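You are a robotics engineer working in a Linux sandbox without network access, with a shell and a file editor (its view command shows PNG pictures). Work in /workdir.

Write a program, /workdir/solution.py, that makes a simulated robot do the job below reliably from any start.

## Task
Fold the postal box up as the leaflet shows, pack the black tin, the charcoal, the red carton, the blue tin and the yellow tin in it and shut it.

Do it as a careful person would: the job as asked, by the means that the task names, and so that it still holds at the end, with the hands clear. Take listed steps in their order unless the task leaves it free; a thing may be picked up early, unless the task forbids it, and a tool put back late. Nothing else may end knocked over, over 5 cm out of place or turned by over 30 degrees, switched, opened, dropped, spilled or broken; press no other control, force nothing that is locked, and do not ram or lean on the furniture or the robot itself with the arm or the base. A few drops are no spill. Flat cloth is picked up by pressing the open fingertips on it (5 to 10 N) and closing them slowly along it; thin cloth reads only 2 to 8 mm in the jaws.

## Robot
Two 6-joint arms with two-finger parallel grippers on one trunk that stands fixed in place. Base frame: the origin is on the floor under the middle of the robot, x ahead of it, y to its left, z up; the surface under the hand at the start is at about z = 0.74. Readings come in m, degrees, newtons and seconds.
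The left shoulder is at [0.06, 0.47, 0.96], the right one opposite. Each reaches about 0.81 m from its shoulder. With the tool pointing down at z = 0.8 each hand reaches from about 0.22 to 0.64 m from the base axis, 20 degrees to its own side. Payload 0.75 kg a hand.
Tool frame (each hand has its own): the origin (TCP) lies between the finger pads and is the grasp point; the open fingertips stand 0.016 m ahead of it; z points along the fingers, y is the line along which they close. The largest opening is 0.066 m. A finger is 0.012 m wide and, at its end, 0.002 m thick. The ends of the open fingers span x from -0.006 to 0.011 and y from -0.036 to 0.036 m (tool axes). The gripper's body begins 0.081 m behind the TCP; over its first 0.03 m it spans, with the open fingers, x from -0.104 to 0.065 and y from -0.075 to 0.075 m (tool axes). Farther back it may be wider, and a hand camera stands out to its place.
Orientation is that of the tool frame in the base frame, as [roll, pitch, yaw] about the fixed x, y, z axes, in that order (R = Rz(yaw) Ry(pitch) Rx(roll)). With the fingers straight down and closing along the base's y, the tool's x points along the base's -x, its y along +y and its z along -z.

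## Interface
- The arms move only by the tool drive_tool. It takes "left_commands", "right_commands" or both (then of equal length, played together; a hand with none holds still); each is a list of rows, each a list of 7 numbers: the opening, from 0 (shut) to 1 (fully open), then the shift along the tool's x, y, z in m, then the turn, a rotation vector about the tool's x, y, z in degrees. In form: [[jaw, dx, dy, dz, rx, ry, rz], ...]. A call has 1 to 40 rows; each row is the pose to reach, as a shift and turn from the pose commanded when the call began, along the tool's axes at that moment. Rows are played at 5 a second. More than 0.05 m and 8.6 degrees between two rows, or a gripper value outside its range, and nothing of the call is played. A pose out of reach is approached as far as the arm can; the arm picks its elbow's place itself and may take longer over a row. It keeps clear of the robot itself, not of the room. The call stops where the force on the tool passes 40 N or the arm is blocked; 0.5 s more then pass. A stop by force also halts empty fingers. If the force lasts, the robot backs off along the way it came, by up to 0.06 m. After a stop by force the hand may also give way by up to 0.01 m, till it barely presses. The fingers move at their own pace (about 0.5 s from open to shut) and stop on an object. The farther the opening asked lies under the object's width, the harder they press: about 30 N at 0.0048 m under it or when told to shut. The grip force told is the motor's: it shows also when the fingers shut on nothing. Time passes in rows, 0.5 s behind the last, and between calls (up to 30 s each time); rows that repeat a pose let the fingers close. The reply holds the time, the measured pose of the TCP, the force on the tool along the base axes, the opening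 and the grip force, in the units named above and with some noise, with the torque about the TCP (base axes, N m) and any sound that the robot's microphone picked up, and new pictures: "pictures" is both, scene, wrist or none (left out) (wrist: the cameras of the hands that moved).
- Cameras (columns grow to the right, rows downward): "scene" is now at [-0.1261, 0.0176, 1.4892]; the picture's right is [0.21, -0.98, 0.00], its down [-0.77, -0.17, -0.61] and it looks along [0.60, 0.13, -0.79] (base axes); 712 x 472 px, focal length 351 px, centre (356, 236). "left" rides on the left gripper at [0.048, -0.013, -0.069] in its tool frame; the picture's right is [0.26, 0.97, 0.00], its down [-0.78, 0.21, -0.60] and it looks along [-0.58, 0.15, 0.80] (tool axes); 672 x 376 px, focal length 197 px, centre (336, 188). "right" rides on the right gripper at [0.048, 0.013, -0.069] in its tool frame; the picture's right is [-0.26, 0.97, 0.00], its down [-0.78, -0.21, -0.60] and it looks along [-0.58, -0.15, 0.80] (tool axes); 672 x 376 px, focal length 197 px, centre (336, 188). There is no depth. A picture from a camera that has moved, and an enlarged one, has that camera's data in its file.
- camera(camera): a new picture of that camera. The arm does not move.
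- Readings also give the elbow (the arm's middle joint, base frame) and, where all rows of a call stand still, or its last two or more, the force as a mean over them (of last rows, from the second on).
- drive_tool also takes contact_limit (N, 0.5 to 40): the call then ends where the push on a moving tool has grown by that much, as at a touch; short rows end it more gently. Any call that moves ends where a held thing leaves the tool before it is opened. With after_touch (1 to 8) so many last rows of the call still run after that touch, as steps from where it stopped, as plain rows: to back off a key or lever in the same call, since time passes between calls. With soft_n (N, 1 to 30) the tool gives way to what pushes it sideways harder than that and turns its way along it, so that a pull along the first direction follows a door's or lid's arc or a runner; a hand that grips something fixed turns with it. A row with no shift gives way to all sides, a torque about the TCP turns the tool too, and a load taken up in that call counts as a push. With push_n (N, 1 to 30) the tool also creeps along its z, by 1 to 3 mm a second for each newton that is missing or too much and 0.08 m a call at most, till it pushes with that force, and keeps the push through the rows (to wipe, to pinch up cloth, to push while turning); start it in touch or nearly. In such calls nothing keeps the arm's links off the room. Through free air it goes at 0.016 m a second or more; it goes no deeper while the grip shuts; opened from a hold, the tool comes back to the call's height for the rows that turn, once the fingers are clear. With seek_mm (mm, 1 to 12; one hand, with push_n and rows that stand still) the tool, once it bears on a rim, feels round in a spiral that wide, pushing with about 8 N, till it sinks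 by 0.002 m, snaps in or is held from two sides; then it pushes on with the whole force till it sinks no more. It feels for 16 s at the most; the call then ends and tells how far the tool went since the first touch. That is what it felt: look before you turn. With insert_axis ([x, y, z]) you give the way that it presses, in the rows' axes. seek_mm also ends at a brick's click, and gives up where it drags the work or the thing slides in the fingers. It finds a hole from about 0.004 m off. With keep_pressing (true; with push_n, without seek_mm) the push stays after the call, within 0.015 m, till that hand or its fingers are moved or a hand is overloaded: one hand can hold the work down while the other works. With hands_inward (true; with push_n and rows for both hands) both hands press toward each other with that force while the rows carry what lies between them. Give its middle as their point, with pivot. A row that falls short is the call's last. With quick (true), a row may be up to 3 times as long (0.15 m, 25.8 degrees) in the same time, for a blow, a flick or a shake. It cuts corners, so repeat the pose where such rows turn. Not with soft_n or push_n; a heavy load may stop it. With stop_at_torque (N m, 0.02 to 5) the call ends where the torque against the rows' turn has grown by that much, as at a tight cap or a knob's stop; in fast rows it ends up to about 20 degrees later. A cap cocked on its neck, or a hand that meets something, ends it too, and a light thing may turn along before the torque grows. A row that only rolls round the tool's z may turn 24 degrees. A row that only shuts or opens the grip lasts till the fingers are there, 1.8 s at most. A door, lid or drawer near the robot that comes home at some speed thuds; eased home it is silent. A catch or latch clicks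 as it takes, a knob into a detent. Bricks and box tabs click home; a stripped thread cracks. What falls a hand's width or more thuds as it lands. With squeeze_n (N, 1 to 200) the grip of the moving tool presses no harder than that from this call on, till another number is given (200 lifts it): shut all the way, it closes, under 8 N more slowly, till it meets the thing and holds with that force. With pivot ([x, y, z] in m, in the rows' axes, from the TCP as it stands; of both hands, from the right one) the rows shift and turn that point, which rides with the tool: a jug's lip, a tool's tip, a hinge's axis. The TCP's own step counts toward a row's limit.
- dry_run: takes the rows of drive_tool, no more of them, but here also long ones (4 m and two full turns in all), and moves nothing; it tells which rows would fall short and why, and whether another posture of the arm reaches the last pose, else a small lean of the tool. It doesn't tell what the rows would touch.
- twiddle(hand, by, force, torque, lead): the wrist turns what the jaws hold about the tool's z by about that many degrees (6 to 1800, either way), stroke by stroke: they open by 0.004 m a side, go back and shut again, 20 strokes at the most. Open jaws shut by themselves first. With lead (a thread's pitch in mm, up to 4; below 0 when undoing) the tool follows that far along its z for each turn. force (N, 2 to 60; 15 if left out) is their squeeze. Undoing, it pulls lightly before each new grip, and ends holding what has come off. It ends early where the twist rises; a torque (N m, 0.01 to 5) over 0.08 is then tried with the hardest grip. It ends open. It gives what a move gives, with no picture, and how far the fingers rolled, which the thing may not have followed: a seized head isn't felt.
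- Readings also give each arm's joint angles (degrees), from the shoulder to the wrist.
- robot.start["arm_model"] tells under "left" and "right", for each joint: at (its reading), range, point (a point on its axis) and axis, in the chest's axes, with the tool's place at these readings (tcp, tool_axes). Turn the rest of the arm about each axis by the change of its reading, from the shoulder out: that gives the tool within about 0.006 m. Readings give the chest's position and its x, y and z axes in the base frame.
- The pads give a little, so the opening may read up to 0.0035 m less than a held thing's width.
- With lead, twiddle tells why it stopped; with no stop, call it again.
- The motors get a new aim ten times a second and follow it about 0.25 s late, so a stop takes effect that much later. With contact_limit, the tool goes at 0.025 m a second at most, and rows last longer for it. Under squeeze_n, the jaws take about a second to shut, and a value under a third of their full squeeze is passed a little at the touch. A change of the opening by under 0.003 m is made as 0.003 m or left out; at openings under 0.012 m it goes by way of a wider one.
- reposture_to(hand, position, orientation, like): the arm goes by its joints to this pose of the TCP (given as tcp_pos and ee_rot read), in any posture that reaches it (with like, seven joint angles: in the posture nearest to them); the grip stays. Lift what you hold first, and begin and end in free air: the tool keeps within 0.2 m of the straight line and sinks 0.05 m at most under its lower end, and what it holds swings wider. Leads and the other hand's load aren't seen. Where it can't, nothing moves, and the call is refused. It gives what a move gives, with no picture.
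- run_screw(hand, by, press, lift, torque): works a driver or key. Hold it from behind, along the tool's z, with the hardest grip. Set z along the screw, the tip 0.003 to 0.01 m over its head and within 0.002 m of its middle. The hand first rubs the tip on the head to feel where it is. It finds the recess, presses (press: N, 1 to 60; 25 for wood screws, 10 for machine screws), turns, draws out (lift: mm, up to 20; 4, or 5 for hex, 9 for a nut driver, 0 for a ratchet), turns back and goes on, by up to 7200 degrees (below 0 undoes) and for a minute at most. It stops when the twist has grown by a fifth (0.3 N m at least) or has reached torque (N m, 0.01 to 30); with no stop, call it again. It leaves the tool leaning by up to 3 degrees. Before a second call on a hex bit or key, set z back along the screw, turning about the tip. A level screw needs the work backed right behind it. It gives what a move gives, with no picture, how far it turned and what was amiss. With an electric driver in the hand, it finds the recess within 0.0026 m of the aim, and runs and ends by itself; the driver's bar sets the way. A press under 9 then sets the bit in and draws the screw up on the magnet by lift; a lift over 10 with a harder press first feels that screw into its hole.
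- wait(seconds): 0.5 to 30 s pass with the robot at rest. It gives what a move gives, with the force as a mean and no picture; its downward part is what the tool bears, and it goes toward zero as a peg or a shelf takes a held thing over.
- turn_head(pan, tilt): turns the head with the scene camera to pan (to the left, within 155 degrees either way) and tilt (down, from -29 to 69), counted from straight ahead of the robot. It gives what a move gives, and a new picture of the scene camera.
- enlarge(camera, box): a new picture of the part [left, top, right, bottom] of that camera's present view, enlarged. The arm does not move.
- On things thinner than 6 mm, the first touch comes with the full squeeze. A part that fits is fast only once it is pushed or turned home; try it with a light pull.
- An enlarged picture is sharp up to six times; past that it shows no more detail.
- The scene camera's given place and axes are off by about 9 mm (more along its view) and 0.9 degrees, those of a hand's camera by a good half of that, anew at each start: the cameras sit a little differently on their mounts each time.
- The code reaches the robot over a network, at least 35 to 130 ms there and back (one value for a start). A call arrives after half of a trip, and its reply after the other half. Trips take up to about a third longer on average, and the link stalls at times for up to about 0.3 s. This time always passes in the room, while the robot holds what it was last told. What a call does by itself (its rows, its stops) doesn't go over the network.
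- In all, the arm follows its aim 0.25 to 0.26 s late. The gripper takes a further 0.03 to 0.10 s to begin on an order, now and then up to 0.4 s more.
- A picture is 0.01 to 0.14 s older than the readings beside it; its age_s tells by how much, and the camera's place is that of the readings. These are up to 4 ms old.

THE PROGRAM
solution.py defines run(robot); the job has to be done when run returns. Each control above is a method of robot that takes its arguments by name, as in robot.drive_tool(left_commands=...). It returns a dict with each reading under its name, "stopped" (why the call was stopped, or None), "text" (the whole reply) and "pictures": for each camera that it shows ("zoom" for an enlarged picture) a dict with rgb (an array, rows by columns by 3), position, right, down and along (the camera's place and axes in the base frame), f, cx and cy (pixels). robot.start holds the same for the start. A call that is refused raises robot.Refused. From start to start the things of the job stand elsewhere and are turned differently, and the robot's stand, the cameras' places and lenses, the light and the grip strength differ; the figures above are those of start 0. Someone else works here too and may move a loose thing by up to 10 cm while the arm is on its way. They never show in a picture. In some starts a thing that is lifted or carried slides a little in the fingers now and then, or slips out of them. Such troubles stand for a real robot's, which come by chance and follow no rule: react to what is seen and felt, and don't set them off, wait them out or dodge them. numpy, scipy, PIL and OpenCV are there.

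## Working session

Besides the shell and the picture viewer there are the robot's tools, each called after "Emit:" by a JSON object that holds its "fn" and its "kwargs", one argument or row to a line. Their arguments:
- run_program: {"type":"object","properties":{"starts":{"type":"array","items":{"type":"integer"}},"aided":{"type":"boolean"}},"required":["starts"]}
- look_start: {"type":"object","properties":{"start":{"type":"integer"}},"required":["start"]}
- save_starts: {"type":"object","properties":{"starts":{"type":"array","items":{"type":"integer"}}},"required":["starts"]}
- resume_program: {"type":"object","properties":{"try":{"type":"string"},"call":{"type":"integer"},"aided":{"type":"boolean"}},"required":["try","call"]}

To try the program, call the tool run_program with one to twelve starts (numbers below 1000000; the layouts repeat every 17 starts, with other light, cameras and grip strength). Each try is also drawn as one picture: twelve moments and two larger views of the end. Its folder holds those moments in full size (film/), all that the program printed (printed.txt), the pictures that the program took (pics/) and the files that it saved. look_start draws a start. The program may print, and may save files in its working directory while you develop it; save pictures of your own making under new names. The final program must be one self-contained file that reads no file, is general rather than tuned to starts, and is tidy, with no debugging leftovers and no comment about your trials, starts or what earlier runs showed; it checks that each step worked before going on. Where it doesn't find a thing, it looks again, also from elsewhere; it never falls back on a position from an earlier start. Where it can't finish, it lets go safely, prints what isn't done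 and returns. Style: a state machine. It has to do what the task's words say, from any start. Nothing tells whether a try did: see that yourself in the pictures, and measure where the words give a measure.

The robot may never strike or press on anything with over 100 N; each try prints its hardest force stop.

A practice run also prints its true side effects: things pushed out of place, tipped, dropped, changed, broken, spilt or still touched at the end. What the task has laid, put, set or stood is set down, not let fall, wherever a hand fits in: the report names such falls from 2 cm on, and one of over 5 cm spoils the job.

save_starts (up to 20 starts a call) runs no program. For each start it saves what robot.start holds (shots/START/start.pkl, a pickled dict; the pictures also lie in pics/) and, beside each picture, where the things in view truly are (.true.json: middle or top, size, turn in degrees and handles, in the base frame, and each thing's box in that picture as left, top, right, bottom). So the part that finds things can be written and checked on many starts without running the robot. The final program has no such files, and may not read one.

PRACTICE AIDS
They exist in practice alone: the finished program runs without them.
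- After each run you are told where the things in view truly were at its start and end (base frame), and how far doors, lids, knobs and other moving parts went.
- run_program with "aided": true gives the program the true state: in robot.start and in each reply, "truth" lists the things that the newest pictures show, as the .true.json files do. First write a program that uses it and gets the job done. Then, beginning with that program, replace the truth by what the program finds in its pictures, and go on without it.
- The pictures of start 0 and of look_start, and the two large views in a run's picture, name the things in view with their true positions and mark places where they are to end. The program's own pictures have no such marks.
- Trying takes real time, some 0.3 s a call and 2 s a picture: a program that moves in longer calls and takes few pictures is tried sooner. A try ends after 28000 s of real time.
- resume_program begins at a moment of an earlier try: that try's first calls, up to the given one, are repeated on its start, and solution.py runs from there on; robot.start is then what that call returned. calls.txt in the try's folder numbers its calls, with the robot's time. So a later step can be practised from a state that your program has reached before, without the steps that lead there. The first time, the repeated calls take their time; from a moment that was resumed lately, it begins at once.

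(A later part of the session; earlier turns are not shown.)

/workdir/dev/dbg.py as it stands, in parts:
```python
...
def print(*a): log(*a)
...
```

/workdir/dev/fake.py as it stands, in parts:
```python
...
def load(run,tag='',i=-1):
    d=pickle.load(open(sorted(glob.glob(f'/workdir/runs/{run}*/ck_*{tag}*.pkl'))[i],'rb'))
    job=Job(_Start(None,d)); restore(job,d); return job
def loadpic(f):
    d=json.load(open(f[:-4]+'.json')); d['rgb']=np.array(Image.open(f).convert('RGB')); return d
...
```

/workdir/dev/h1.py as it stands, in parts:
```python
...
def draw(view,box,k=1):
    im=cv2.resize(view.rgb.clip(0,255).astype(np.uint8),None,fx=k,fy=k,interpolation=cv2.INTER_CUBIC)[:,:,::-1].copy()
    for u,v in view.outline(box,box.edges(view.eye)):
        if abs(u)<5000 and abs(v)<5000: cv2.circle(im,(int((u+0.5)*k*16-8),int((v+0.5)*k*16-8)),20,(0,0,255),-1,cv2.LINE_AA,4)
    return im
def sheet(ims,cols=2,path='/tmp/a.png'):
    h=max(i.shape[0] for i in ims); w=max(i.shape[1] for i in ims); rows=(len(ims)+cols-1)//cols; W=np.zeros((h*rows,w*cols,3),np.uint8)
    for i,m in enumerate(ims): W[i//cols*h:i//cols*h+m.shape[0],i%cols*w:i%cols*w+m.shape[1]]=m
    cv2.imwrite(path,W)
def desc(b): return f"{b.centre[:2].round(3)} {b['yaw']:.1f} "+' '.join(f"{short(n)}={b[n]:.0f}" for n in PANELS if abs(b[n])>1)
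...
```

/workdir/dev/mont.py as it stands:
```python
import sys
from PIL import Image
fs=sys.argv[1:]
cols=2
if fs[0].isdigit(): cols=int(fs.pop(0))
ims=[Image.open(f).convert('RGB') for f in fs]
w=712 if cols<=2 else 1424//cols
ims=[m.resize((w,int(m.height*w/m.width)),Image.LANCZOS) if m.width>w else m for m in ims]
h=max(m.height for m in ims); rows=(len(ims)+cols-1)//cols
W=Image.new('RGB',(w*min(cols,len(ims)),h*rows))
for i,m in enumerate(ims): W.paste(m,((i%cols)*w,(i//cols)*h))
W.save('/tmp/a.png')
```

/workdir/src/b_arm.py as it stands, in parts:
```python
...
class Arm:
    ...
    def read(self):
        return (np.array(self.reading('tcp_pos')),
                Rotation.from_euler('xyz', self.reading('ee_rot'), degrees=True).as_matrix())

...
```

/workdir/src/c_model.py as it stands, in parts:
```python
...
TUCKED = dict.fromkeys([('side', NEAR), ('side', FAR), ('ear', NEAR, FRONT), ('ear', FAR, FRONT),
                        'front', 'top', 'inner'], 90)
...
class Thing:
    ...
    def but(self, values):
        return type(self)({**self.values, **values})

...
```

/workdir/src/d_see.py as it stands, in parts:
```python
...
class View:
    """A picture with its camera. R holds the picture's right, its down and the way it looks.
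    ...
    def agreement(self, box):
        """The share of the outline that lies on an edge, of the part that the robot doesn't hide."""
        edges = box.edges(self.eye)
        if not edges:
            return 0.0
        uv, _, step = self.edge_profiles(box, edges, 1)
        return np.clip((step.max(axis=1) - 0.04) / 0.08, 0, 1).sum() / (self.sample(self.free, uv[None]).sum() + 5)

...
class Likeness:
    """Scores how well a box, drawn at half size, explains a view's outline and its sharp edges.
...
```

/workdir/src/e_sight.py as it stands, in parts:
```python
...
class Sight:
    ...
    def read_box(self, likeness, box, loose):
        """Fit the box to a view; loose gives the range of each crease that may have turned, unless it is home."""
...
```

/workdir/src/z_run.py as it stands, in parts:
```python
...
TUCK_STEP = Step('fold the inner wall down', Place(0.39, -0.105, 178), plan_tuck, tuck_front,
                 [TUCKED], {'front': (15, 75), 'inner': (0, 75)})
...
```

```bash
cd /workdir && cat src/d_see.py; grep -n "clicks" src/*.py; grep -n "^TUCKED" src/*.py
```

```text
# ------------------------------------------------------------------- seeing

GREY, BRIGHT = 128, 165
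CARD_ON_TABLE = np.array([1.48, 1.27, 0.98])


class View:
    """A picture with its camera. R holds the picture's right, its down and the way it looks.

    Colours are scaled so that the table, given as `grey`, comes out a neutral GREY.
    `mask` marks the stuff that is looked for, card at first; `clear` marks what is not the robot.
    """

    def __init__(self, picture, grey=GREY, eye=None, R=None):
        self.eye = np.array(picture['position'], float) if eye is None else eye
        self.R = camera_axes(picture) if R is None else R
        self.f, self.middle = picture['f'], np.array([picture['cx'], picture['cy']]) - 0.5
        self.rgb = (np.asarray(picture['rgb']) * (GREY / np.asarray(grey))).astype(np.float32)
        self.smooth = cv2.GaussianBlur(self.rgb, (0, 0), 0.7)
        r, g, b = cv2.split(self.smooth + 6)
        overexposed = np.asarray(picture['rgb'])[..., 0] > 245
        warm = ((r > 1.2 * b) & (r > 1.03 * g) | overexposed) & (r < 1.45 * g) & (g > 1.08 * b)
        dark = (r < 0.3 * BRIGHT).astype(np.uint8)
        robot = cv2.dilate(cv2.morphologyEx(dark, cv2.MORPH_OPEN, np.ones((7, 7), np.uint8)), np.ones((5, 5), np.uint8))
        self.mask = (warm & (robot == 0)).astype(np.float32)
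        self.clear = self.free = 1 - robot.astype(np.float32)

    def looking_for(self, colour):
        view = copy.copy(self)
        mask = cv2.morphologyEx(colour(*cv2.split(self.smooth + 6)).astype(np.uint8), cv2.MORPH_CLOSE, np.ones((3, 3)))
        for contour in cv2.findContours(mask, cv2.RETR_EXTERNAL, cv2.CHAIN_APPROX_SIMPLE)[0]:
            if cv2.minEnclosingCircle(contour)[1] < 0.06 * self.f:
                cv2.fillConvexPoly(mask, cv2.convexHull(contour), 1)
        view.mask = mask.astype(np.float32)
        view.clear, view.free = 1 - view.mask, np.ones_like(view.mask)
        return view

    def seen_from(self, eye, R):
        view = copy.copy(self)
        view.eye, view.R = eye, R
        return view

    def zoomed(self, point, most, count):
        """The view from places nearer to a point and farther off, as a told place is least sure along the view."""
        return [self.seen_from(self.eye + d * unit(point - self.eye), self.R) for d in np.linspace(-most, most, count)]

    def project(self, points):
        d = (points - self.eye) @ self.R
        return self.middle + self.f * d[..., :2] / np.maximum(d[..., 2:], 0.01)

    def sample(self, image, pixels):
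        u, v = np.moveaxis(pixels.astype(np.float32), -1, 0)
        return cv2.remap(image, u, v, cv2.INTER_LINEAR)

    def edge_profiles(self, box, edges, reach):
        """For each outline point: its pixel, the normal there, and how much the colour steps along that normal."""
        points = np.vstack([box.place(name, p) for name, (p, n) in edges.items()])
        normals = np.vstack([n @ box.frame(name)[0].T for name, (p, n) in edges.items()])
        tangents = np.vstack([np.cross(n, Z) @ box.frame(name)[0].T for name, (p, n) in edges.items()])
        uv = self.project(points)
        along = self.project(points + 0.0012 * tangents) - uv
        across = along[:, ::-1] * (1, -1) / (np.linalg.norm(along, axis=1, keepdims=True) + 1e-9)
        across *= np.sign(((self.project(points + 0.001 * normals) - uv) * across).sum(axis=1, keepdims=True) + 1e-9)
        line = uv[:, None] + across[:, None] * np.arange(-reach - 3, reach + 4)[:, None]
        colour = sum(self.sample(self.smooth, line + k * along[:, None]) for k in (-1, 0, 1)) / 3
        change = colour[:, 4:-2] - colour[:, 2:-4]
        step = np.hypot(0.6 * change[..., 1], 1.2 * (change[..., 0] - 1.2 * change[..., 2])) / BRIGHT
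        inside = self.sample(self.mask, line)[:, :-6] * self.sample(self.clear, line)[:, 6:]
        in_picture = ((line > 1) & (line < np.array(self.rgb.shape[1::-1]) - 2)).all(axis=2)
        return uv, across, step * inside * in_picture[:, :-6] * in_picture[:, 6:]

    def match(self, box, edges, reach):
        """The nearest strong edge to each outline point: its pixel, its normal and how far to trust it."""
        uv, across, step = self.edge_profiles(box, edges, reach + 1)
        offsets = np.arange(-reach - 1, reach + 2)
        peak = (step >= np.roll(step, 1, axis=1)) & (step >= np.roll(step, -1, axis=1))
        k = (np.sqrt(step) * peak * np.exp(-(offsets / (1.3 * reach)) ** 2))[:, 1:-1].argmax(axis=1) + 1
        a, b, c = (step[np.arange(len(k)), k + i] for i in (-1, 0, 1))
        found = offsets[k] + np.clip((c - a) / (2 * (2 * b - a - c) + 1e-6), -0.5, 0.5)
        return uv + across * found[:, None], across, np.clip((b - 0.04) / 0.08, 0, 1)

    def agreement(self, box):
        """The share of the outline that lies on an edge, of the part that the robot doesn't hide."""
        edges = box.edges(self.eye)
        if not edges:
            return 0.0
        uv, _, step = self.edge_profiles(box, edges, 1)
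        return np.clip((step.max(axis=1) - 0.04) / 0.08, 0, 1).sum() / (self.sample(self.free, uv[None]).sum() + 5)

    def outline(self, box, edges):
        return self.project(np.vstack([box.place(name, p) for name, (p, _) in edges.items()]))


def align(scene_for, expected, spread, reaches, start=None):
    """Fit parameters so that outlines fall on the pictures' edges.

    scene_for(x) gives the box and the views; spread is how far each parameter may stray from the expected one.
    Returns the parameters and the share of the outline that lies on an edge.
    """
    x0, x, spread = (np.array(v, float) for v in (expected, expected if start is None else start, spread))
    share = 0.0
    for reach in reaches:
        box, views = scene_for(x)
        edges = [box.edges(view.eye) for view in views]
        target, across, trust = (np.concatenate(m) for m in
                                 zip(*(view.match(box, e, reach) for view, e in zip(views, edges))))

        def misses(x):
            box, views = scene_for(x)
            return ((np.vstack([view.outline(box, e) for view, e in zip(views, edges)]) - target) * across).sum(axis=1)

        r = misses(x)
        J = np.column_stack([(misses(x + 0.01 * spread * d) - r) / 0.01 for d in np.eye(len(x))])
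        d = np.zeros(len(x))
        for scale in np.maximum(reach * np.array([0.6, 0.4, 0.25, 0.2, 0.15]), 0.6):
            w = trust / (1 + ((r + J @ d) / scale) ** 2) ** 2 / (3 * scale) ** 2
            d = np.linalg.solve(J.T @ (w[:, None] * J) + np.eye(len(x)), -J.T @ (w * r) - (x - x0) / spread)
        x = x + d * spread
        share = (trust * (np.abs(r + J @ d) < 1.2)).mean()
    return x, share


GRID = 0.004
GRID_X, GRID_Y = np.arange(0.10, 0.85, GRID), np.arange(-0.80, 0.50, GRID)


def plan_of(view, image, z=TABLE):
    """An image of the view as seen from straight above; rows run along x, columns along y."""
    x, y = np.meshgrid(GRID_X, GRID_Y, indexing='ij')
    return view.sample(image, view.project(np.stack([x, y, np.full_like(x, z)], axis=-1)))


def table_colour(picture):
    """The colour of the table in a wide picture: the least warm of what covers much of it."""
    view = View(picture)
    colours = plan_of(view, view.smooth)[np.ix_((GRID_X > 0.3) & (GRID_X < 0.52), (GRID_Y > -0.5) & (GRID_Y < 0.3))]
    colours = colours[(colours.min(axis=2) > 55) & (colours.max(axis=2) < 245)]
    ranked = colours[np.argsort(colours[:, 0] / colours[:, 2])]
    return np.median(ranked[len(ranked) // 20:len(ranked) // 4], axis=0) if len(ranked) > 100 else GREY


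def card_colour(pictures, box):
    """The colour of the flat blank in close pictures of it."""
    spots = np.array([[box(x, y) for x in np.linspace(-0.07, 0.07, 10) for y in np.linspace(-0.14, 0.26, 30)]])
    colours = np.vstack([view.sample(view.smooth, view.project(spots))[0] for view in map(View, pictures)])
    return np.median(colours[colours.min(axis=1) > 55], axis=0)


def shadow(thing, eye, corner, shape):
    """Mask of the table's cells that a thing hides from the eye, in a grid that begins at this corner."""
    mask = np.zeros(shape, np.uint8)
    for points in thing.pieces():
        rays = points - eye
        cells = ((eye + rays * (TABLE - eye[2]) / rays[:, 2:])[:, :2] - corner) / GRID
        cv2.fillConvexPoly(mask, cv2.convexHull(np.round(cells[:, ::-1] * 16).astype(np.int32)), 1, shift=4)
    return mask


def find(view, thing, yaws, span=9.0):
    """How well the best patch of a thing's colour and shape fits, and the thing there. Far patches count less."""
    half, margin = (90, 13) if isinstance(thing, Box) else (22, 7)
    plan, best = cv2.copyMakeBorder(plan_of(view, view.mask), *[half] * 4, cv2.BORDER_CONSTANT), (-1, thing)
    where = 1 / (1 + (np.hypot(GRID_X[:, None] - thing['x'], GRID_Y - thing['y']) / span) ** 2)
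    for yaw in yaws:
        shape = shadow(thing.but({'yaw': yaw}), view.eye, thing.centre[:2] - half * GRID, (2 * half + 1,) * 2)
        ring = cv2.dilate(shape, np.ones((margin, margin), np.uint8)) - shape
        pattern = (shape / max(1, shape.sum()) - 0.8 * ring / max(1, ring.sum())).astype(np.float32)
        _, score, _, (j, i) = cv2.minMaxLoc(cv2.matchTemplate(plan, pattern, cv2.TM_CCORR) * where)
        if score > best[0]:
            best = score, thing.but({'x': GRID_X[i], 'y': GRID_Y[j], 'yaw': yaw})
    return best


def sharp_edges(image, low, high):
    """Where brightness or colour steps, in light and shade alike."""
    shade = np.clip(110 * np.log(image / BRIGHT) + 200, 0, 255).astype(np.uint8)
    return cv2.Canny(shade, low, high, L2gradient=True) > 0


class Table:
    """The table's near edge and a map of how high the things on it may stand, made while the blank is flat."""

    LOW, HIGH, LEAFLET_SLOPE, PLATE_HIDES = 0.012, 0.055, 5, 0.244

    def __init__(self, view, blank, goods):
        plan = plan_of(view, view.smooth) + 4
        r, g, b = cv2.split(np.log(plan / GREY))
        borders = sharp_edges(plan, 35, 60)
        plain = (-0.35 < r - b) & (r - b < 0.21) & (np.abs(r - g) < 0.13) & (g > -1) & ~borders
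        plain = cv2.morphologyEx(plain.astype(np.uint8), cv2.MORPH_OPEN, np.ones((3, 3), np.uint8))
        plain |= cv2.dilate(shadow(blank, view.eye, (GRID_X[0], GRID_Y[0]), plain.shape), np.ones((5, 5), np.uint8))
        plain[GRID_X < self.PLATE_HIDES] = 0
        _, parts, sizes, _ = cv2.connectedComponentsWithStats(plain, connectivity=4)
        wide = (sizes[:, cv2.CC_STAT_AREA] > 800) & (GRID_X[sizes[:, cv2.CC_STAT_TOP]] < 0.45)
        free = (wide[parts] & (parts > 0)).astype(np.uint8)
        ahead = free[:, (GRID_Y > -0.45) & (GRID_Y < 0.2) & free.any(axis=0)]
        floor = blank.place('floor', PANELS['floor'].outline)
        self.edge = min(np.median(GRID_X[ahead.argmax(axis=0)]) - GRID, floor[:, 0].min() - 0.005)
        free = cv2.morphologyEx(free, cv2.MORPH_CLOSE, np.ones((3, 3), np.uint8), iterations=2)
        free[GRID_X < self.edge + 0.015] = 1
        self.apart, depth = (GRID * cv2.distanceTransform(m, cv2.DIST_L2, 5) for m in (free, 1 - free))
        self.height = np.full(free.shape, self.HIGH)
        for good in goods:
            self.height[np.hypot(GRID_X[:, None] - good['x'], GRID_Y - good['y']) < 0.125] = self.LOW
        behind = GRID_X > max(good['x'] for good in goods) + 0.055
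        self.height[behind] = np.clip(self.LEAFLET_SLOPE * depth[behind], self.HIGH, 0.31)

    @staticmethod
    def cells(points):
        return tuple(np.clip(np.round((points[..., k] - axis[0]) / GRID).astype(int), 0, len(axis) - 1)
                     for k, axis in enumerate((GRID_X, GRID_Y)))

    def gap(self, points, picking=False):
        """How far each point is from what stands on the table; for picking, the goods' board is left out."""
        apart, height = self.apart[self.cells(points)], self.height[self.cells(points)]
        above = np.where(picking & (height == self.LOW), 1.0, points[:, 2] - TABLE - height)
        return np.where(apart > 0, np.maximum(apart - GRID / 2, above), above)


class Likeness:
    """Scores how well a box, drawn at half size, explains a view's outline and its sharp edges.

    Some folds look alike from the head, so those of the expected box have a head start.
    """

    def __init__(self, view, expected, head_start=0):
        self.view, self.expected, self.head_start = view, expected, head_start
        self.card = cv2.resize(view.mask, None, fx=0.5, fy=0.5, interpolation=cv2.INTER_AREA)
        small = cv2.resize(view.smooth, None, fx=0.5, fy=0.5, interpolation=cv2.INTER_AREA)
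        self.edges = sharp_edges(small + 15, 55, 90) & (cv2.dilate(self.card, np.ones((3, 3))) > 0.5)
        rows, columns = np.indices(self.card.shape, np.float32)
        self.rays = np.dstack([(2 * np.dstack([columns, rows]) + 0.5 - view.middle) / view.f, np.ones_like(rows)])

    def draw(self, box):
        """Which panel each pixel shows, counted from 1."""
        view, size = self.view, np.array(self.card.shape[::-1])
        labels, nearest = np.zeros(self.card.shape, np.uint8), np.full(self.card.shape, 9.0)
        for label, (name, panel) in enumerate(PANELS.items(), 1):
            R, p = box.frame(name)
            corners = box.place(name, np.vstack([panel.outline + Z * CARD / 2, panel.outline - Z * CARD / 2]))
            uv, depths = (view.project(corners) - 0.5) / 2, (corners - view.eye) @ view.R[:, 2]
            low, high = (np.clip(v, 0, size).astype(int) for v in (uv.min(axis=0), uv.max(axis=0) + 2))
            if (high > low).all():
                part = np.s_[low[1]:high[1], low[0]:high[0]]
                mask = np.zeros_like(labels[part])
                cv2.fillConvexPoly(mask, cv2.convexHull(np.round((uv - low) * 16).astype(np.int32)), 1, shift=4)
                depth = (p - view.eye) @ R[:, 2] / (self.rays[part] @ (view.R.T @ R[:, 2]) + 1e-9)
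                depth = np.clip(depth, depths.min(), depths.max())
                shown = (mask > 0) & (depth < nearest[part])
                labels[part][shown], nearest[part][shown] = label, depth[shown]
        return labels

    def __call__(self, box):
        labels = self.draw(box)
        borders = cv2.morphologyEx(labels, cv2.MORPH_GRADIENT, np.ones((2, 2), np.uint8)) > 0
        near = cv2.morphologyEx(labels, cv2.MORPH_GRADIENT, np.ones((4, 4), np.uint8)) > 0
        surprise = min(self.head_start, 2 * sum(abs(box[name] - self.expected[name]) for name in PANELS))
        unlike = np.abs((labels > 0) - self.card).sum()
        return (self.edges & near).sum() - 0.25 * borders.sum() - 0.15 * unlike - surprise


def best_angles(likeness, box, ranges):
    """The box with the creases named in ranges at the angles that look most like the view."""
    scores = {}
    low, high = np.array(list(ranges.values()), float).T
    expected = np.clip([box[name] for name in ranges], low, high)

    def score(angles):
        key = tuple(np.round(angles, 1))
        if key not in scores:
            scores[key] = likeness(box.but(dict(zip(ranges, key))))
        return scores[key]

    def climb(angles):
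        moves = [np.array(m) for m in itertools.product((0, -1, 1), repeat=len(angles)) if np.abs(m).sum() <= 2]
        for size in (8, 4, 4, 2, 2, 1):
            angles = max((np.clip(angles + size * m, low, high) for m in moves), key=score)
        return angles

    count = min(30, round(150 ** (1 / len(ranges))))
    grid = sorted(itertools.product(*np.linspace(low, high, count).T), key=lambda a: -score(np.array(a)))
    return box.but(dict(zip(ranges, max((climb(np.array(a)) for a in [expected, *grid[:3]]), key=score))))


def fit_box(views, box, spreads, reaches):
    """The box with the values named in spreads fitted to the views, and the share of its outline that fits."""
    def scene_for(x):
        return box.but(dict(zip(spreads, x))), views
    x, share = align(scene_for, [box[name] for name in spreads], list(spreads.values()), reaches)
    return scene_for(x)[0], share


def fit_good(view, good):
    """The share of a good's outline that fits a view, less for an unlikely posture, and the good as fitted."""
    for reaches in (14, 9, 5), (5, 3, 2, 2):
        good, _ = fit_box([view], good, {'x': 0.01, 'y': 0.01, 'yaw': 12}, reaches)
    return view.agreement(good) - 0.1 * (good.fallen or good.rise > 0), good


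def sameness(before, after, good, reach=12):
    """How alike a held good looks in two pictures of the hand's camera, if it may shift by a few pixels."""
    def detail(view):
        shade = np.log(cv2.GaussianBlur(view.rgb, (0, 0), 1.5).sum(axis=2) + 60)
        return shade - cv2.GaussianBlur(shade, (0, 0), 6)

    mask = np.zeros(before.mask.shape, np.uint8)
    cv2.fillConvexPoly(mask, cv2.convexHull(before.project(good.pieces()[0]).astype(np.int32)), 1)
    x, y, w, h = cv2.boundingRect(mask)
    pattern = (detail(before) * mask)[y:y + h, x:x + w]
    around = np.pad(detail(after), reach)[y:y + h + 2 * reach, x:x + w + 2 * reach]
    return cv2.matchTemplate(around, pattern, cv2.TM_CCORR_NORMED, mask=mask[y:y + h, x:x + w]).max()


def fit_blank(view, box):
    """The view and the flat blank that agree best."""
    pairs = [(view, fit_box([view], box, {'x': 0.02, 'y': 0.02, 'yaw': 5}, (20, 14, 10, 6, 3))[0])
             for view in view.zoomed(box.centre, 0.075, 11)]
    return max(pairs, key=lambda pair: View.agreement(*pair))


def fit_camera(told, view, seen, box):
    """The view with its camera moved, as little from the told place as may be, so that what was seen is the box."""
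    def scene_for(x):
        return box, [view.seen_from(told.eye + told.R @ x[:3], from_rotvec(x[3:]) @ told.R)]

    start = [*(box(*seen.local(view.eye)) - told.eye) @ told.R, *to_rotvec(box.R @ seen.R.T @ view.R @ told.R.T)]
    x, _ = align(scene_for, np.zeros(6), [0.012, 0.012, 0.03, 1, 1, 1], (16, 12, 8, 5, 3, 2, 2, 2), start)
    return scene_for(x)[1][0]


def fit_arm(arm, shots, box, loose):
    """The arm's errors from pictures of the flat blank, as (joints, picture); loose lets the blank move too."""
    views = [View(picture, arm.grey) for _, picture in shots]
    n = len(arm.errors)

    def scene_for(x):
        return (box.but(dict(zip(('x', 'y', 'yaw'), x[n:]))),
                [view.seen_from(*arm.camera_pose(q, picture, x[:n])) for view, (q, picture) in zip(views, shots)])

    start = [*np.zeros(n), box['x'], box['y'], box['yaw']]
    spread = [*arm.ERROR_SPREAD, *np.array([0.02, 0.02, 1.0]) * (1 if loose else 1e-3)]
    x, _ = align(scene_for, start, spread, (45, 35, 28, 20, 14, 10, 7, 5, 3, 2, 2))
    box, views = scene_for(x)
    return x[:n], box, [view.agreement(box) for view in views]
src/b_arm.py:306:        self.trail, self.clicks = [], 0
src/b_arm.py:315:        self.clicks += sum(line.count('click') for line in reply['text'].splitlines() if 'heard' in line)
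src/h_front.py:153:            if arm.rig.clicks or sinkings == 3:
src/h_front.py:185:    force = 20 if rig.clicks else 27
src/z_run.py:98:        box, clicked = self.rig.box, self.rig.clicks > 0
src/c_model.py:12:TUCKED = dict.fromkeys([('side', NEAR), ('side', FAR), ('ear', NEAR, FRONT), ('ear', FAR, FRONT),
```

```bash
cd /workdir && cat dev/mk.py; sed -n 1,30p src/c_model.py; python3 dev/mont.py 2 runs/106_start226/pics/{368,395,397,418}_zoom.png
```

```text
#!/usr/bin/env python3
"""mk.py final | mk.py main.py [try checkpoint-substring [index]]: build solution.py"""
import sys,glob,base64,zlib,py_compile,re
src=''.join(open(f).read() for f in sorted(glob.glob('/workdir/src/*.py')))
if sys.argv[1]=='final':
    out=''.join(l for l in src.splitlines(True) if not l.lstrip().startswith('show(') and '# dev' not in l)
else:
    blob=''
    if len(sys.argv)>2:
        f=sorted(glob.glob(f'/workdir/runs/{sys.argv[2]}*/ck_*{sys.argv[3]}*.pkl'))[int(sys.argv[4]) if len(sys.argv)>4 else -1]
        blob=base64.b64encode(zlib.compress(open(f,'rb').read())).decode(); print('resume',f.split('/')[-2],'call',int(f.split('ck_')[1][:4]),f.split('/')[-1])
    out=src+'\n'+open('/workdir/dev/dbg.py').read()+f'RESUME={blob!r}\n'+open('/workdir/'+sys.argv[1]).read()
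open('/workdir/solution.py','w').write(out)
py_compile.compile('/workdir/solution.py',doraise=True)

# ------------------------------------------------------- the box as a model
# The blank's frame: origin under the middle of its floor, x toward the near side, y toward the lid.

CARD = 0.003
HALF_X, HALF_Y, WALL = 0.0965, 0.0815, 0.0467
EAR_Y, LID_X, LID_Y, FLAP_Y, TOP_Y, INNER_Y = 0.078, 0.092, 0.1294, 0.281, -0.1296, -0.1362
TABS = 0.032, 0.073
NEAR, FAR, FRONT, BACK = 1, -1, -1, 1

# The creases that stay square once the inner wall is down.
TUCKED = dict.fromkeys([('side', NEAR), ('side', FAR), ('ear', NEAR, FRONT), ('ear', FAR, FRONT),
                        'front', 'top', 'inner'], 90)


class Panel:
    """A convex piece of the blank. Its outline begins and ends on the crease that it hangs on."""

    def __init__(self, parent, outline):
        self.parent = parent
        self.outline = np.column_stack([outline, np.zeros(len(outline))])
        middle = self.outline.mean(axis=0)
        self.sides = list(zip(self.outline, np.roll(self.outline, -1, axis=0)))
        normals = [unit(np.cross(b - a, Z)) for a, b in self.sides]
        self.normals = np.array([n * np.sign(n @ (a - middle)) for n, a in zip(normals, self.outline)])
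        self.pivot, self.axis = self.outline[0], np.cross(Z, self.normals[-1])

    def beyond(self, points):
        """How far each point lies outside the outline; below 0 inside."""
        return (points @ self.normals.T - (self.outline * self.normals).sum(axis=1)).max(axis=1)
```

View /tmp/a.png

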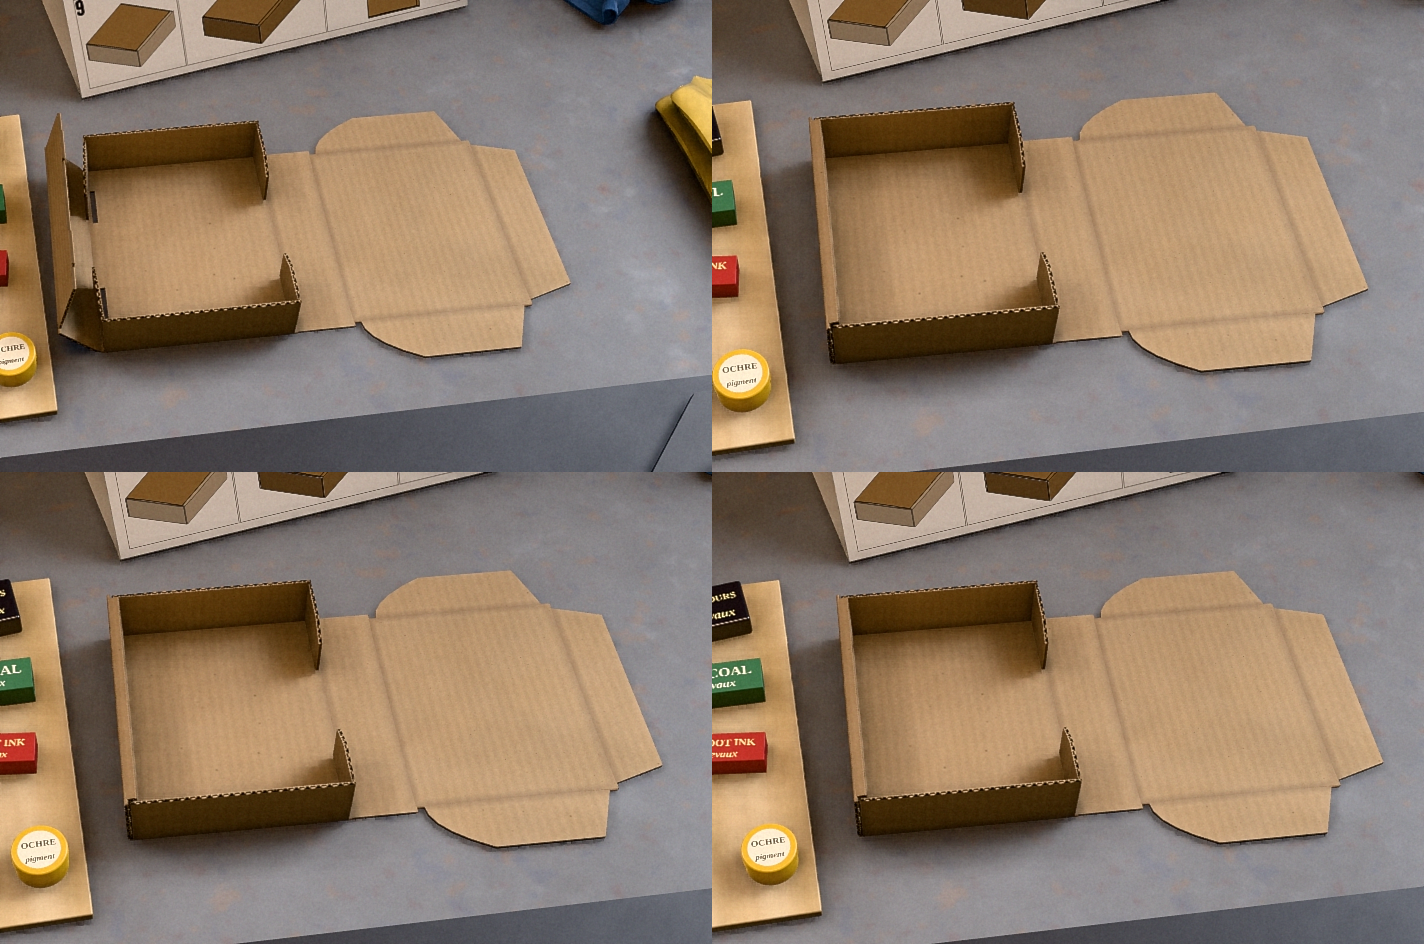

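```bash
cd /workdir && cat dev/full.py dev/dbg.py dev/lg.sh; python3 dev/mk.py dev/full.py
```

```text
VERBOSE.update(["pack","tabs"])
def run(robot): drive(robot,most=8)
import pickle,base64,zlib,time,builtins
np.set_printoptions(precision=4, suppress=True, linewidth=200)
ANG={}; VERBOSE=set(); CUR=['']
_log=[]
def log(*a):
    with open('log.txt','a') as f: builtins.print(*a,file=f)
def print(*a): log(*a)
def say(*a): log(*a); builtins.print(*a)
def short(n):
    return n if isinstance(n,str) else n[0]+('N' if n[1]>0 else 'F')+('' if len(n)<3 else 'b' if n[2]>0 else 'f')
TN={'front wall':'front','wall top':'top','inner wall':'inner','back wall':'back','lid':'lid','lid flap':'flap'}
for _s,_w in ((1,'right'),(-1,'left')):
    TN.update({f'{_w} side':('side',_s),f'{_w} front ear':('ear',_s,-1),f'{_w} back ear':('ear',_s,1),f'{_w} lid wing':('wing',_s)})
def _note(self,name,reply):
    self.calls=getattr(self,'calls',0)+1
    for l in reply['text'].split('\n'):
        if l and not l.startswith(('clock','left_','right_','chest','head pan','left joints allow','right joints allow','stops so far','taken')) and 'of its own' not in l: log(f'   [{self.calls}] TEXT',l[:200])
    if 'truth' in reply and reply.get('pictures'):
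        T=reply['truth']; T=T['things'] if isinstance(T,dict) else T; self.T={t['name']:t for t in T}
Rig.note=_note
def told(rig,tag,est=None):
    out=[]; T=getattr(rig,'T',{})
    if 'postal box' in T:
        t=T['postal box']; out.append(f"true {t['centre'][:2]} {t['yaw']:.0f}"+(f" TILT {t['tilt']} z {t['centre'][2]}" if t['tilt'] else ''))
    if est is not None: out.append(f"est {est.centre[:2].round(3)} {wrap(est['yaw']):.1f}")
    now={TN[n[11:]]:t['now'] for n,t in T.items() if n[11:] in TN and 'now' in t}
    for n in PANELS:
        changed=n in now and abs(now[n]-ANG.get(n,0))>0.9; e=est[n] if est is not None else None
        if changed: ANG[n]=now[n]
        if changed or (e is not None and abs(e-ANG.get(('e',n),0))>1.5): out.append(f"{short(n)}={now.get(n,'')}"+(f"/{e:.0f}" if e is not None else '')); ANG['e',n]=e if e is not None else ANG.get(('e',n),0)
    log(f"[{rig.calls}] {tag} t={rig.readings['clock']}",', '.join(out))
_survey=Sight.survey
def survey(self,*a):
    b=_survey(self,*a); told(self.rig,f'  survey {self.fit:.2f}',b); return b
Sight.survey=survey
_find_good=Sight.find_good
def find_good(self,good,view):
    _find_good(self,good,view); rig=self.rig; g=rig.goods[good.name]; t=getattr(rig,'T',{}).get(g.name)
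    if np.linalg.norm(g.centre-good.centre)<0.001 and not rig.box.holds(g): return
    log(f"   {g.name} {'in box '+str((rig.box.local(g.centre)*1000).round()) if rig.box.holds(g) else g.centre.round(3)} yaw {wrap(g['yaw']-rig.box['yaw']*rig.box.holds(g)):.0f}",
        '' if t is None else f"err {((g.centre-t['centre'])*1000).round(1)} {(g['yaw']-t['yaw']+45)%90-45:.0f} tilt {t['tilt']}")
    return g
Sight.find_good=find_good
def plain(v):
    if isinstance(v,(Box,Good)): return ('@'+type(v).__name__,v.values)
    if isinstance(v,Way): return ('@Way',tuple(v))
    if isinstance(v,Table): return ('@Table',v.__dict__)
    if isinstance(v,Step): return '@shut' if v is SHUT_STEP else None
    if isinstance(v,Counter): return ('@Counter',dict(v))
    if type(v) is dict: return {k:plain(x) for k,x in v.items()}
    if type(v) is list: return [plain(x) for x in v]
    return v
def rich(v):
    if type(v) is str and v=='@shut': return SHUT_STEP
    if type(v) is tuple and len(v)==2 and isinstance(v[0],str) and v[0][0]=='@':
        if v[0]=='@Table': t=Table.__new__(Table); t.__dict__.update(v[1]); t.height=np.where(t.height<0.05,Table.LOW,t.height); return t
        return Way(*v[1]) if v[0]=='@Way' else {'@Box':Box,'@Good':Good,'@Counter':Counter}[v[0]](v[1])
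    if type(v) is dict: return {k:rich(x) for k,x in v.items()}
    if type(v) is list: return [rich(x) for x in v]
    return v
def _plain(o,skip): return {k:plain(v) for k,v in o.__dict__.items() if k not in skip}
def checkpoint(job,tag):
    rig=job.rig; w=job.sight.whole
    d=dict(job=_plain(job,('rig','sight')),rig=_plain(rig,('robot','left','right','readings','T','trail')),left=_plain(rig.left,('rig',)),right=_plain(rig.right,('rig',)),
           readings={k:v for k,v in rig.readings.items() if k not in('pictures','truth','text')},pose=job.sight.pose,grey=job.sight.grey,whole=None if w is None else (w.eye,w.R,w.f,w.middle,w.rgb.shape),ANG=ANG)
    pickle.dump(d,open(f'ck_{rig.calls:04d}_{tag}.pkl','wb'))
def restore(job,d):
    rig=job.rig
    for o,k in ((job,'job'),(rig,'rig'),(rig.left,'left'),(rig.right,'right')): o.__dict__.update(rich(d[k]))
    rig.readings=d['readings']; job.sight.pose=d['pose']; job.sight.grey=d['grey']; ANG.update(d['ANG'])
    w=job.sight.whole=View.__new__(View); w.eye,w.R,w.f,w.middle,shape=d['whole']; w.rgb=np.zeros(shape,np.float32)
class _Start:
    def __init__(s,robot,d): s.r=robot; s.start=d['readings']
    def __getattr__(s,k): return getattr(s.r,k)
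def begin(robot):
    if not RESUME: return Job(robot)
    d=pickle.loads(zlib.decompress(base64.b64decode(RESUME))); job=Job(_Start(robot,d)); restore(job,d); return job
def truth(rig,tag='',*names):
    rig.call('enlarge',camera='scene',box=[150,100,600,400]); T=getattr(rig,'T',{})
    got={TN[k[11:]]:t['now'] for k,t in T.items() if k[11:] in TN and 'now' in t}; t=T.get('postal box')
    if 'pack' in CUR[0] and CUR[0][9:] in T:
        g=T[CUR[0][9:]]; log('      TRUE good-tip',((np.array(g['centre'])-rig.left.tip())*1000).round(),g['yaw'],'tilt',g['tilt']); return
    log(f'   [{rig.calls}] TRUE',tag,f"{t['centre']} {t['yaw']:.0f} tilt {t['tilt']}" if t else '',' '.join(f"{short(n)}={a}" for n,a in got.items() if abs(a)>1.5 or n in names))
    return got
def show(arm,tag='',T=True):
    h=arm.here; log('    ',tag,arm.hand[0],'err',np.round((h.p-arm.way.p)*1000,1),np.round(to_rotvec(h.R@arm.way.R.T),1),'F',arm.reading('contact_force'),'w',arm.opening,arm.reading('gripper_force'))
    if T and any(v in CUR[0] for v in VERBOSE): truth(arm.rig)
class Halt(Exception): pass
def watched(job,stop=None,most=99):
    """log each state, checkpoint before each decision; stop before the step whose name holds `stop`"""
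    job.bad=[]
    def wrapped(name):
        fn=getattr(Job,name)
        def state(self):
            step=self.step.name if self.step and name in ('fold','move_box','pack','reach') else ''
            if step: CUR[0]=step if name!='move_box' else 'move'
            if stop and stop in step: raise Halt(step)
            if name=='decide': checkpoint(self,'decide')
            t0=time.process_time()
            if step or name in ('recover','give_up'): log(f'[{getattr(self.rig,"calls",0)}] == {name} {step}')
            try: return fn(self)
            except Setback as e:
                import traceback
                BAD.append(f'{name} {step}: {str(e)[:70]}'); log('   SETBACK',e,[f'{f.name}:{f.lineno}' for f in traceback.extract_tb(e.__traceback__)[-4:]])
                if len(BAD)>most: raise Halt('too many setbacks')
                raise
            finally:
                if time.process_time()-t0>6: log(f'   cpu {time.process_time()-t0:.0f}s in {name}')
        return state
    for name in STATES: setattr(job,name,partial(wrapped(name),job))
    return job
BAD=[]; STATES='find_box measure_arms look look_round decide fold move_box find_goods choose_good reach pack recover give_up'.split()
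def drive(robot,stop=None,most=99,first=None):
    import traceback
    job=watched(begin(robot),stop,most); d=job.__dict__
    global _plain
    old=_plain
    _plain=lambda o,skip: old(o,(*skip,*STATES,'bad','plan'))
    try: job.run(first or ('decide' if RESUME else 'find_box'))
    except Halt as e: say('halted',e)
    except Exception as e: say('FAILED',repr(e)[:300],[f'{f.name}:{f.lineno}' for f in traceback.extract_tb(e.__traceback__)[-6:]])
    say(f"calls {job.rig.calls} t={job.rig.readings['clock']:.0f} last: {job.step and job.step.name}; again:",{k:v for k,v in job.tries.items() if v>1+(k=='pack the black tin') and k[:5]!='bring'})
    for b in BAD[:8]: builtins.print('  ',b)
    return job
def guarded(fn):
    def run(robot):
        import traceback
        try: fn(robot)
        except Exception as e:
            say('FAILED',repr(e)[:300],[f'{f.name}:{f.lineno}' for f in traceback.extract_tb(e.__traceback__)[-5:]])
    return run
def on_level(self, pixels, z):
    """Where the rays through these pixels meet a level plane."""
    d = (np.asarray(pixels, float) - self.middle) / self.f
    d = np.concatenate([d, np.ones_like(d[..., :1])], axis=-1) @ self.R.T
    return self.eye + d * (z - self.eye[2]) / d[..., 2:]
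View.on_level=on_level
#!/bin/bash
d=$(ls -d /workdir/runs/${1:-}* | tail -1); echo $d
sed -E 's/ (earNb|earFb|earNf|earFf|sideN|sideF)=8[0-9.]+//g; s/ +/ /g' $d/log.txt | cut -c1-${2:-170}
```

Emit:
{"fn": "run_program", "kwargs": {
  "starts": [226]
}}

```text
start 226: the program ran to its end; ended at 1051 s after 587 calls; force stops 0; side effects: none; picture: runs/107_start226/film.png
truly, at the start (base frame, m): postal box middle [0.385, -0.185, 0.741], turned 172.0 degrees; black tin middle [0.53, 0.088, 0.758], turned -81.0 degrees; postal box inside top [0.385, -0.186, 0.743], turned 172.0 degrees; charcoal middle [0.455, 0.085, 0.758], turned -88.0 degrees; red carton middle [0.39, 0.083, 0.757], turned -95.0 degrees; blue tin middle [0.323, 0.116, 0.758], turned -88.0 degrees; yellow tin middle [0.296, 0.045, 0.758], turned -88.0 degrees; picture ledge middle [0.455, 0.222, 0.748], turned 0.0 degrees; postal box back wall middle [0.371, -0.289, 0.741], turned to -0.0 degrees (shut 90.0, open 0.0); postal box right side middle [0.265, -0.169, 0.741], turned to 0.0 degrees (shut 90.0, open 0.0); postal box front wall middle [0.399, -0.08, 0.741], turned to -0.0 degrees (shut 90.0, open 0.0); order board middle [0.41, 0.083, 0.744], turned -88.0 degrees; top rail middle [0.3, 0.3, 0.746], turned -90.0 degrees; postal box left side middle [0.505, -0.201, 0.741], turned to 0.0 degrees (shut 90.0, open 0.0); easel upright middle [0.455, 0.313, 0.749], turned -90.0 degrees; postal box wall top middle [0.403, -0.053, 0.741], turned to -0.0 degrees (shut 90.0, open 0.0)
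truly, at the end (base frame, m): postal box middle [0.365, -0.079, 0.741], turned -174.0 degrees; black tin middle [0.368, -0.109, 0.753], turned -85.0 degrees; postal box inside top [0.365, -0.08, 0.743], turned -174.0 degrees; charcoal middle [0.429, -0.095, 0.753], turned -85.0 degrees; red carton middle [0.315, -0.112, 0.752], turned -85.0 degrees; blue tin middle [0.371, -0.037, 0.753], turned -82.0 degrees; yellow tin middle [0.317, -0.042, 0.753], turned -82.0 degrees; ledge peg middle [0.283, 0.44, 0.747], turned -90.0 degrees; wing nut middle [0.285, 0.492, 0.749], turned -90.0 degrees; wing nut middle [0.285, 0.558, 0.749], turned -90.0 degrees; folded yellow painting shirt middle [0.41, -0.675, 0.771], turned -89.0 degrees; weighted easel sole middle [0.435, 0.525, 0.754], turned -90.0 degrees; ledge peg middle [0.283, 0.61, 0.747], turned -90.0 degrees; top rail middle [0.3, 0.3, 0.746], turned -90.0 degrees; folded yellow painting shirt middle [0.42, -0.67, 0.75], turned -91.0 degrees; easel foot middle [0.45, 0.37, 0.766], turned -90.0 degrees
truly, parts that move: postal box back wall turns from 90 (shut) to 0 (open) degrees: -0 at the start, -0.8 to 90.5 on the way, 87.4 at the end; postal box right side turns from 90 (shut) to 0 (open) degrees: 0 at the start, -0.8 to 148 on the way, 90.1 at the end; postal box front wall turns from 90 (shut) to 0 (open) degrees: -0 at the start, -0.9 to 90.5 on the way, 89.4 at the end; postal box left side turns from 90 (shut) to 0 (open) degrees: 0 at the start, -0.7 to 150.6 on the way, 89.7 at the end; postal box wall top turns from 90 (shut) to 0 (open) degrees: -0 at the start, -0.3 to 97.7 on the way, 93.3 at the end; postal box lid flap turns from 90 (shut) to 0 (open) degrees: 0 at the start, -17.2 to 117 on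 the way, 86.8 at the end; postal box lid turns from 90 (shut) to 0 (open) degrees: 0 at the start, -0.4 to 92.8 on the way, 92.8 at the end; postal box right lid wing turns from 90 (shut) to 0 (open) degrees: 0 at the start, 0 to 147.8 on the way, 87.8 at the end
calls 587 t=1050 last: shut the lid; again: {}
```

```bash
cd /workdir && python3 dev/mk.py final; bash dev/lg.sh 107 | grep -n -A70 "fold the front wall up" | head -120; ls runs/107_start226/ck_*
```

```text
82:[290] == fold fold the front wall up
83- under l err [-0.3 0.9 -1.4] [0.5 0.2 0.1] F [-5.0, 7.9, 3.9] w 0.0658 0.0
84- over l err [-4. 1.6 -5.8] [ 0.8 -0.1 -0.6] F [-7.4, 12.7, 16.0] w 0.0644 0.0
85- back l err [-1.3 -0.1 0.8] [-0.2 0. -0.2] F [5.5, -9.1, -4.2] w 0.0658 0.2
86-[306] survey 0.57 t=568.5 est [ 0.371 -0.197] -178.5, front=/51, top=/53
87-[306] == fold fold the inner wall down
88-[306] == move_box fold the inner wall down
89-[315] survey 0.56 t=584.0 est [ 0.391 -0.109] -180.0
90-[315] == fold fold the inner wall down
91- over l err [-1.6 3.3 -1.9] [0.4 0.4 0.2] F [-4.4, 7.6, 14.3] w 0.063 1.2
92- half l err [-3.8 3.7 -8.5] [ 0.7 0.6 -0.1] F [-6.5, 11.9, 3.6] w 0.0281 0.6
93- down l err [-3.6 -4.5 3.2] [-1.2 0.3 0.1] F [-0.4, -3.4, -4.3] w 0.0197 21.3
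94- rolled up l err [-2.4 -0.7 -1.6] [-0.1 0. -0.2] F [6.3, -16.7, -6.8] w 0.0111 17.8
95- again l err [-0.3 1. -0.4] [ 0.1 -0.1 0.1] F [-7.2, 15.5, 2.8] w 0.0163 0.2
96- [330] TEXT heard: click, click
97- rolled down l err [-0.2 0.6 -1.7] [-0.7 0.7 1. ] F [-4.9, 16.9, 10.0] w 0.0102 24.8
98-[341] survey 0.68 t=628.5 est [ 0.395 -0.111] 179.4, front=/90, top=/90, inner=/90, earNf=/90, sideF=/90, earFf=/90
99-[341] == fold press the tabs home
100- before l err [-2.8 5. -9.5] [ 1.2 0.7 -0.4] F [-5.8, 9.2, 3.5] w 0.0223 0.0
101- [343] TRUE 
102- seated l err [-1.7 0.9 -3.8] [ 0.6 -0.7 -0.6] F [3.3, 0.7, 17.1] w 0.0628 0.1
103- [345] TRUE 
104- after l err [-1.2 1.9 -1.7] [0.2 0.4 0. ] F [-1.3, -0.4, -5.2] w 0.0657 0.1
105- [347] TRUE 
106-[349] survey 0.67 t=641.4 est [ 0.394 -0.111] 179.5
107-[349] == fold fold the back wall up
108- under r err [ 0.9 -0.7 0.2] [-0.1 0.2 -0.4] F [7.1, -2.4, -4.4] w 0.066 0.0
109- lowered l err [-0.2 3.8 -3.1] [0.5 0.6 0.4] F [-7.8, 15.3, 16.3] w 0.0084 25.2
110- up r err [ 0.5 1.2 -2.2] [-0.4 0.4 0.1] F [-4.9, -4.9, 1.9] w 0.066 0.1
111-[365] survey 0.62 t=679.8 est [ 0.394 -0.109] 178.2, back=/45, lid=/9
112-[365] == fold fold in the near wing
113- pinched r err [ 1. -0.3 2. ] [-0.2 -0.4 0.1] F [8.3, 2.9, -1.7] w 0.002 25.5
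114- half r err [-1.8 -0.5 -1.5] [-0.5 0.1 0.6] F [-7.3, -4.8, -1.5] w 0.002 25.2
115- twisted r err [-3.2 -3.4 -2.6] [-0.1 -0.2 2.2] F [-8.5, -3.4, 0.9] w 0.0036 24.6
116-[387] survey 0.55 t=725.2 est [ 0.393 -0.107] 178.1, back=/43, earNb=/89, wingN=/89
117-[387] == fold fold in the far wing
118- pinched r err [ 0. -0.7 -0.7] [-0.2 -0.1 0.2] F [-14.4, -1.0, 0.4] w 0.002 24.7
119- half r err [0.3 1.2 0.2] [-0.1 0.1 -0.8] F [13.7, 10.8, 1.1] w 0.0021 24.7
120- twisted r err [-1. -1.3 1.1] [ 0.6 0.1 -1.2] F [4.9, 4.6, -2.3] w 0.0022 24.7
121-[409] survey 0.50 t=773.2 est [ 0.392 -0.105] 177.9, back=/41, wingF=/89
122-[409] == fold fold the flap in
123- pinched r err [ 0.2 -0.3 0.6] [-0.4 -0.4 0. ] F [5.2, 1.7, -0.3] w 0.002 25.2
124- half r err [-0.8 -0.5 -0.6] [ 0.3 -0. -0.4] F [-5.7, -4.9, -1.2] w 0.0021 25.0
125- twisted r err [-0.8 3.2 -1.8] [ 0.5 -0.2 0.1] F [-2.5, -3.4, 1.8] w 0.002 24.8
126-[431] survey 0.54 t=817.5 est [ 0.39 -0.107] 176.4, flap=/72
127-[431] == fold press the tabs home again, as holding the wall loosens them
128- before l err [-3.3 4.9 -8.8] [ 1. 0.7 -0.3] F [-6.8, 7.2, 3.3] w 0.0285 0.1
129- [433] TRUE 
130- seated l err [-2.7 0.7 -4.1] [ 0.6 -0.6 -0.7] F [1.0, 2.9, 18.9] w 0.0626 0.1
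131- [435] TRUE 
132- after l err [-1.3 -0.3 -1.8] [0.2 0.2 0. ] F [-2.0, 1.4, -5.1] w 0.066 0.0
133- [437] TRUE 
134-[441] survey 0.55 t=831.6 est [ 0.389 -0.107] 176.6, back=/39, wingF=/87
135-[442] == move_box pack the black tin
136-[454] survey 0.57 t=850.4 est [ 0.358 -0.079] -174.8
137- fits yellow tin [0.69 0.48 0.69 0.81]
138- yellow tin [0.286 0.044 0.748] yaw -180 
139-[455] == reach pack the black tin
140- at hand 0.8 [ 0.4 -1.3 0. ] 0
141-[458] == pack pack the black tin
142- gripped l err [ 0.7 0.7 -1. ] [ 0.2 -0.2 -0.2] F [1.8, -0.1, -4.2] w 0.0452 25.2
143- [462] TRUE 
144- over l err [-1.4 2.6 -3.3] [ 0.8 -0. -0.3] F [-11.4, 18.9, -0.6] w 0.0452 25.4
145- [465] TRUE 
146- at hand same 0.89 (20, 0, 0, 0.02) 0
147- set l err [-0.7 0.2 0.8] [0.1 0.1 0.1] F [-9.1, 17.9, 5.5] w 0.0452 24.9
148- [471] TRUE 
149-[477] survey 0.58 t=879.1 est [ 0.358 -0.079] -174.7
150- fits black tin [0.6 0.5 0.86]
151- black tin in box [ 1. 28. 3.] yaw -0 
152-[478] == reach pack the charcoal
runs/107_start226/ck_0094_decide.pkl
runs/107_start226/ck_0107_decide.pkl
runs/107_start226/ck_0117_decide.pkl
runs/107_start226/ck_0128_decide.pkl
runs/107_start226/ck_0145_decide.pkl
runs/107_start226/ck_0154_decide.pkl
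runs/107_start226/ck_0167_decide.pkl
runs/107_start226/ck_0177_decide.pkl
runs/107_start226/ck_0188_decide.pkl
runs/107_start226/ck_0205_decide.pkl
runs/107_start226/ck_0224_decide.pkl
runs/107_start226/ck_0243_decide.pkl
runs/107_start226/ck_0262_decide.pkl
runs/107_start226/ck_0271_decide.pkl
runs/107_start226/ck_0290_decide.pkl
runs/107_start226/ck_0306_decide.pkl
runs/107_start226/ck_0315_decide.pkl
runs/107_start226/ck_0341_decide.pkl
runs/107_start226/ck_0349_decide.pkl
runs/107_start226/ck_0365_decide.pkl
runs/107_start226/ck_0387_decide.pkl
runs/107_start226/ck_0409_decide.pkl
runs/107_start226/ck_0431_decide.pkl
runs/107_start226/ck_0441_decide.pkl
runs/107_start226/ck_0454_decide.pkl
runs/107_start226/ck_0477_decide.pkl
runs/107_start226/ck_0500_decide.pkl
runs/107_start226/ck_0523_decide.pkl
runs/107_start226/ck_0546_decide.pkl
runs/107_start226/ck_0569_decide.pkl
runs/107_start226/ck_0587_decide.pkl
```

```bash
cd /workdir && cat > /tmp/r.py <<'E'
exec(open('/workdir/dev/h1.py').read())
job=load('107','0315'); S=job.sight; box=job.rig.box
P='/workdir/runs/106_start226/pics/'
def V(n): return View(loadpic(P+n+'.png'),S.grey,*S.pose)
v=V('368_zoom'); L=Likeness(v,box,50); b0=S.read_box(L,box,{'front':(15,75),'inner':(0,75)}); print('before',desc(b0),v.agreement(b0))
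ims=[draw(v,b0)]
loose=TUCK_STEP.loose
for n in ('395_zoom','397_zoom','418_zoom'):
    v=V(n); G=[b0.but(TUCKED),b0]; L=Likeness(v,G[0],50)
    for g in G:
        f=S.read_box(L,g,loose); print(n,desc(f),round(v.agreement(f),2),round(L(f))); 
        if n!='418_zoom': ims.append(draw(v,f))
sheet(ims,2)
E
python3 /tmp/r.py | grep -v "^ "
```

```text
before [ 0.392 -0.108] 179.7 front=15 top=54 sideN=91 earNf=81 earNb=91 sideF=82 earFf=88 earFb=94 0.52521384
395_zoom [ 0.401 -0.101] 179.1 front=90 top=90 inner=90 sideN=90 earNf=90 earNb=91 sideF=90 earFf=90 earFb=94 0.66 -1679
395_zoom [ 0.399 -0.103] 179.4 front=17 top=54 sideN=92 earNf=81 earNb=90 sideF=82 earFf=88 earFb=94 0.42 -1464
397_zoom [ 0.401 -0.101] 179.0 front=90 top=90 inner=90 sideN=90 earNf=90 earNb=90 sideF=90 earFf=90 earFb=94 0.59 -1828
397_zoom [ 0.4   -0.103] 179.3 front=16 top=54 inner=3 sideN=91 earNf=81 earNb=90 sideF=82 earFf=88 earFb=94 0.42 -1662
418_zoom [ 0.403 -0.102] 179.0 front=90 top=90 inner=90 sideN=90 earNf=90 earNb=91 sideF=90 earFf=90 earFb=94 0.66 -2075
418_zoom [ 0.4   -0.103] 179.6 front=15 top=54 inner=3 sideN=92 earNf=82 earNb=90 sideF=83 earFf=88 earFb=94 0.46 -1787
```

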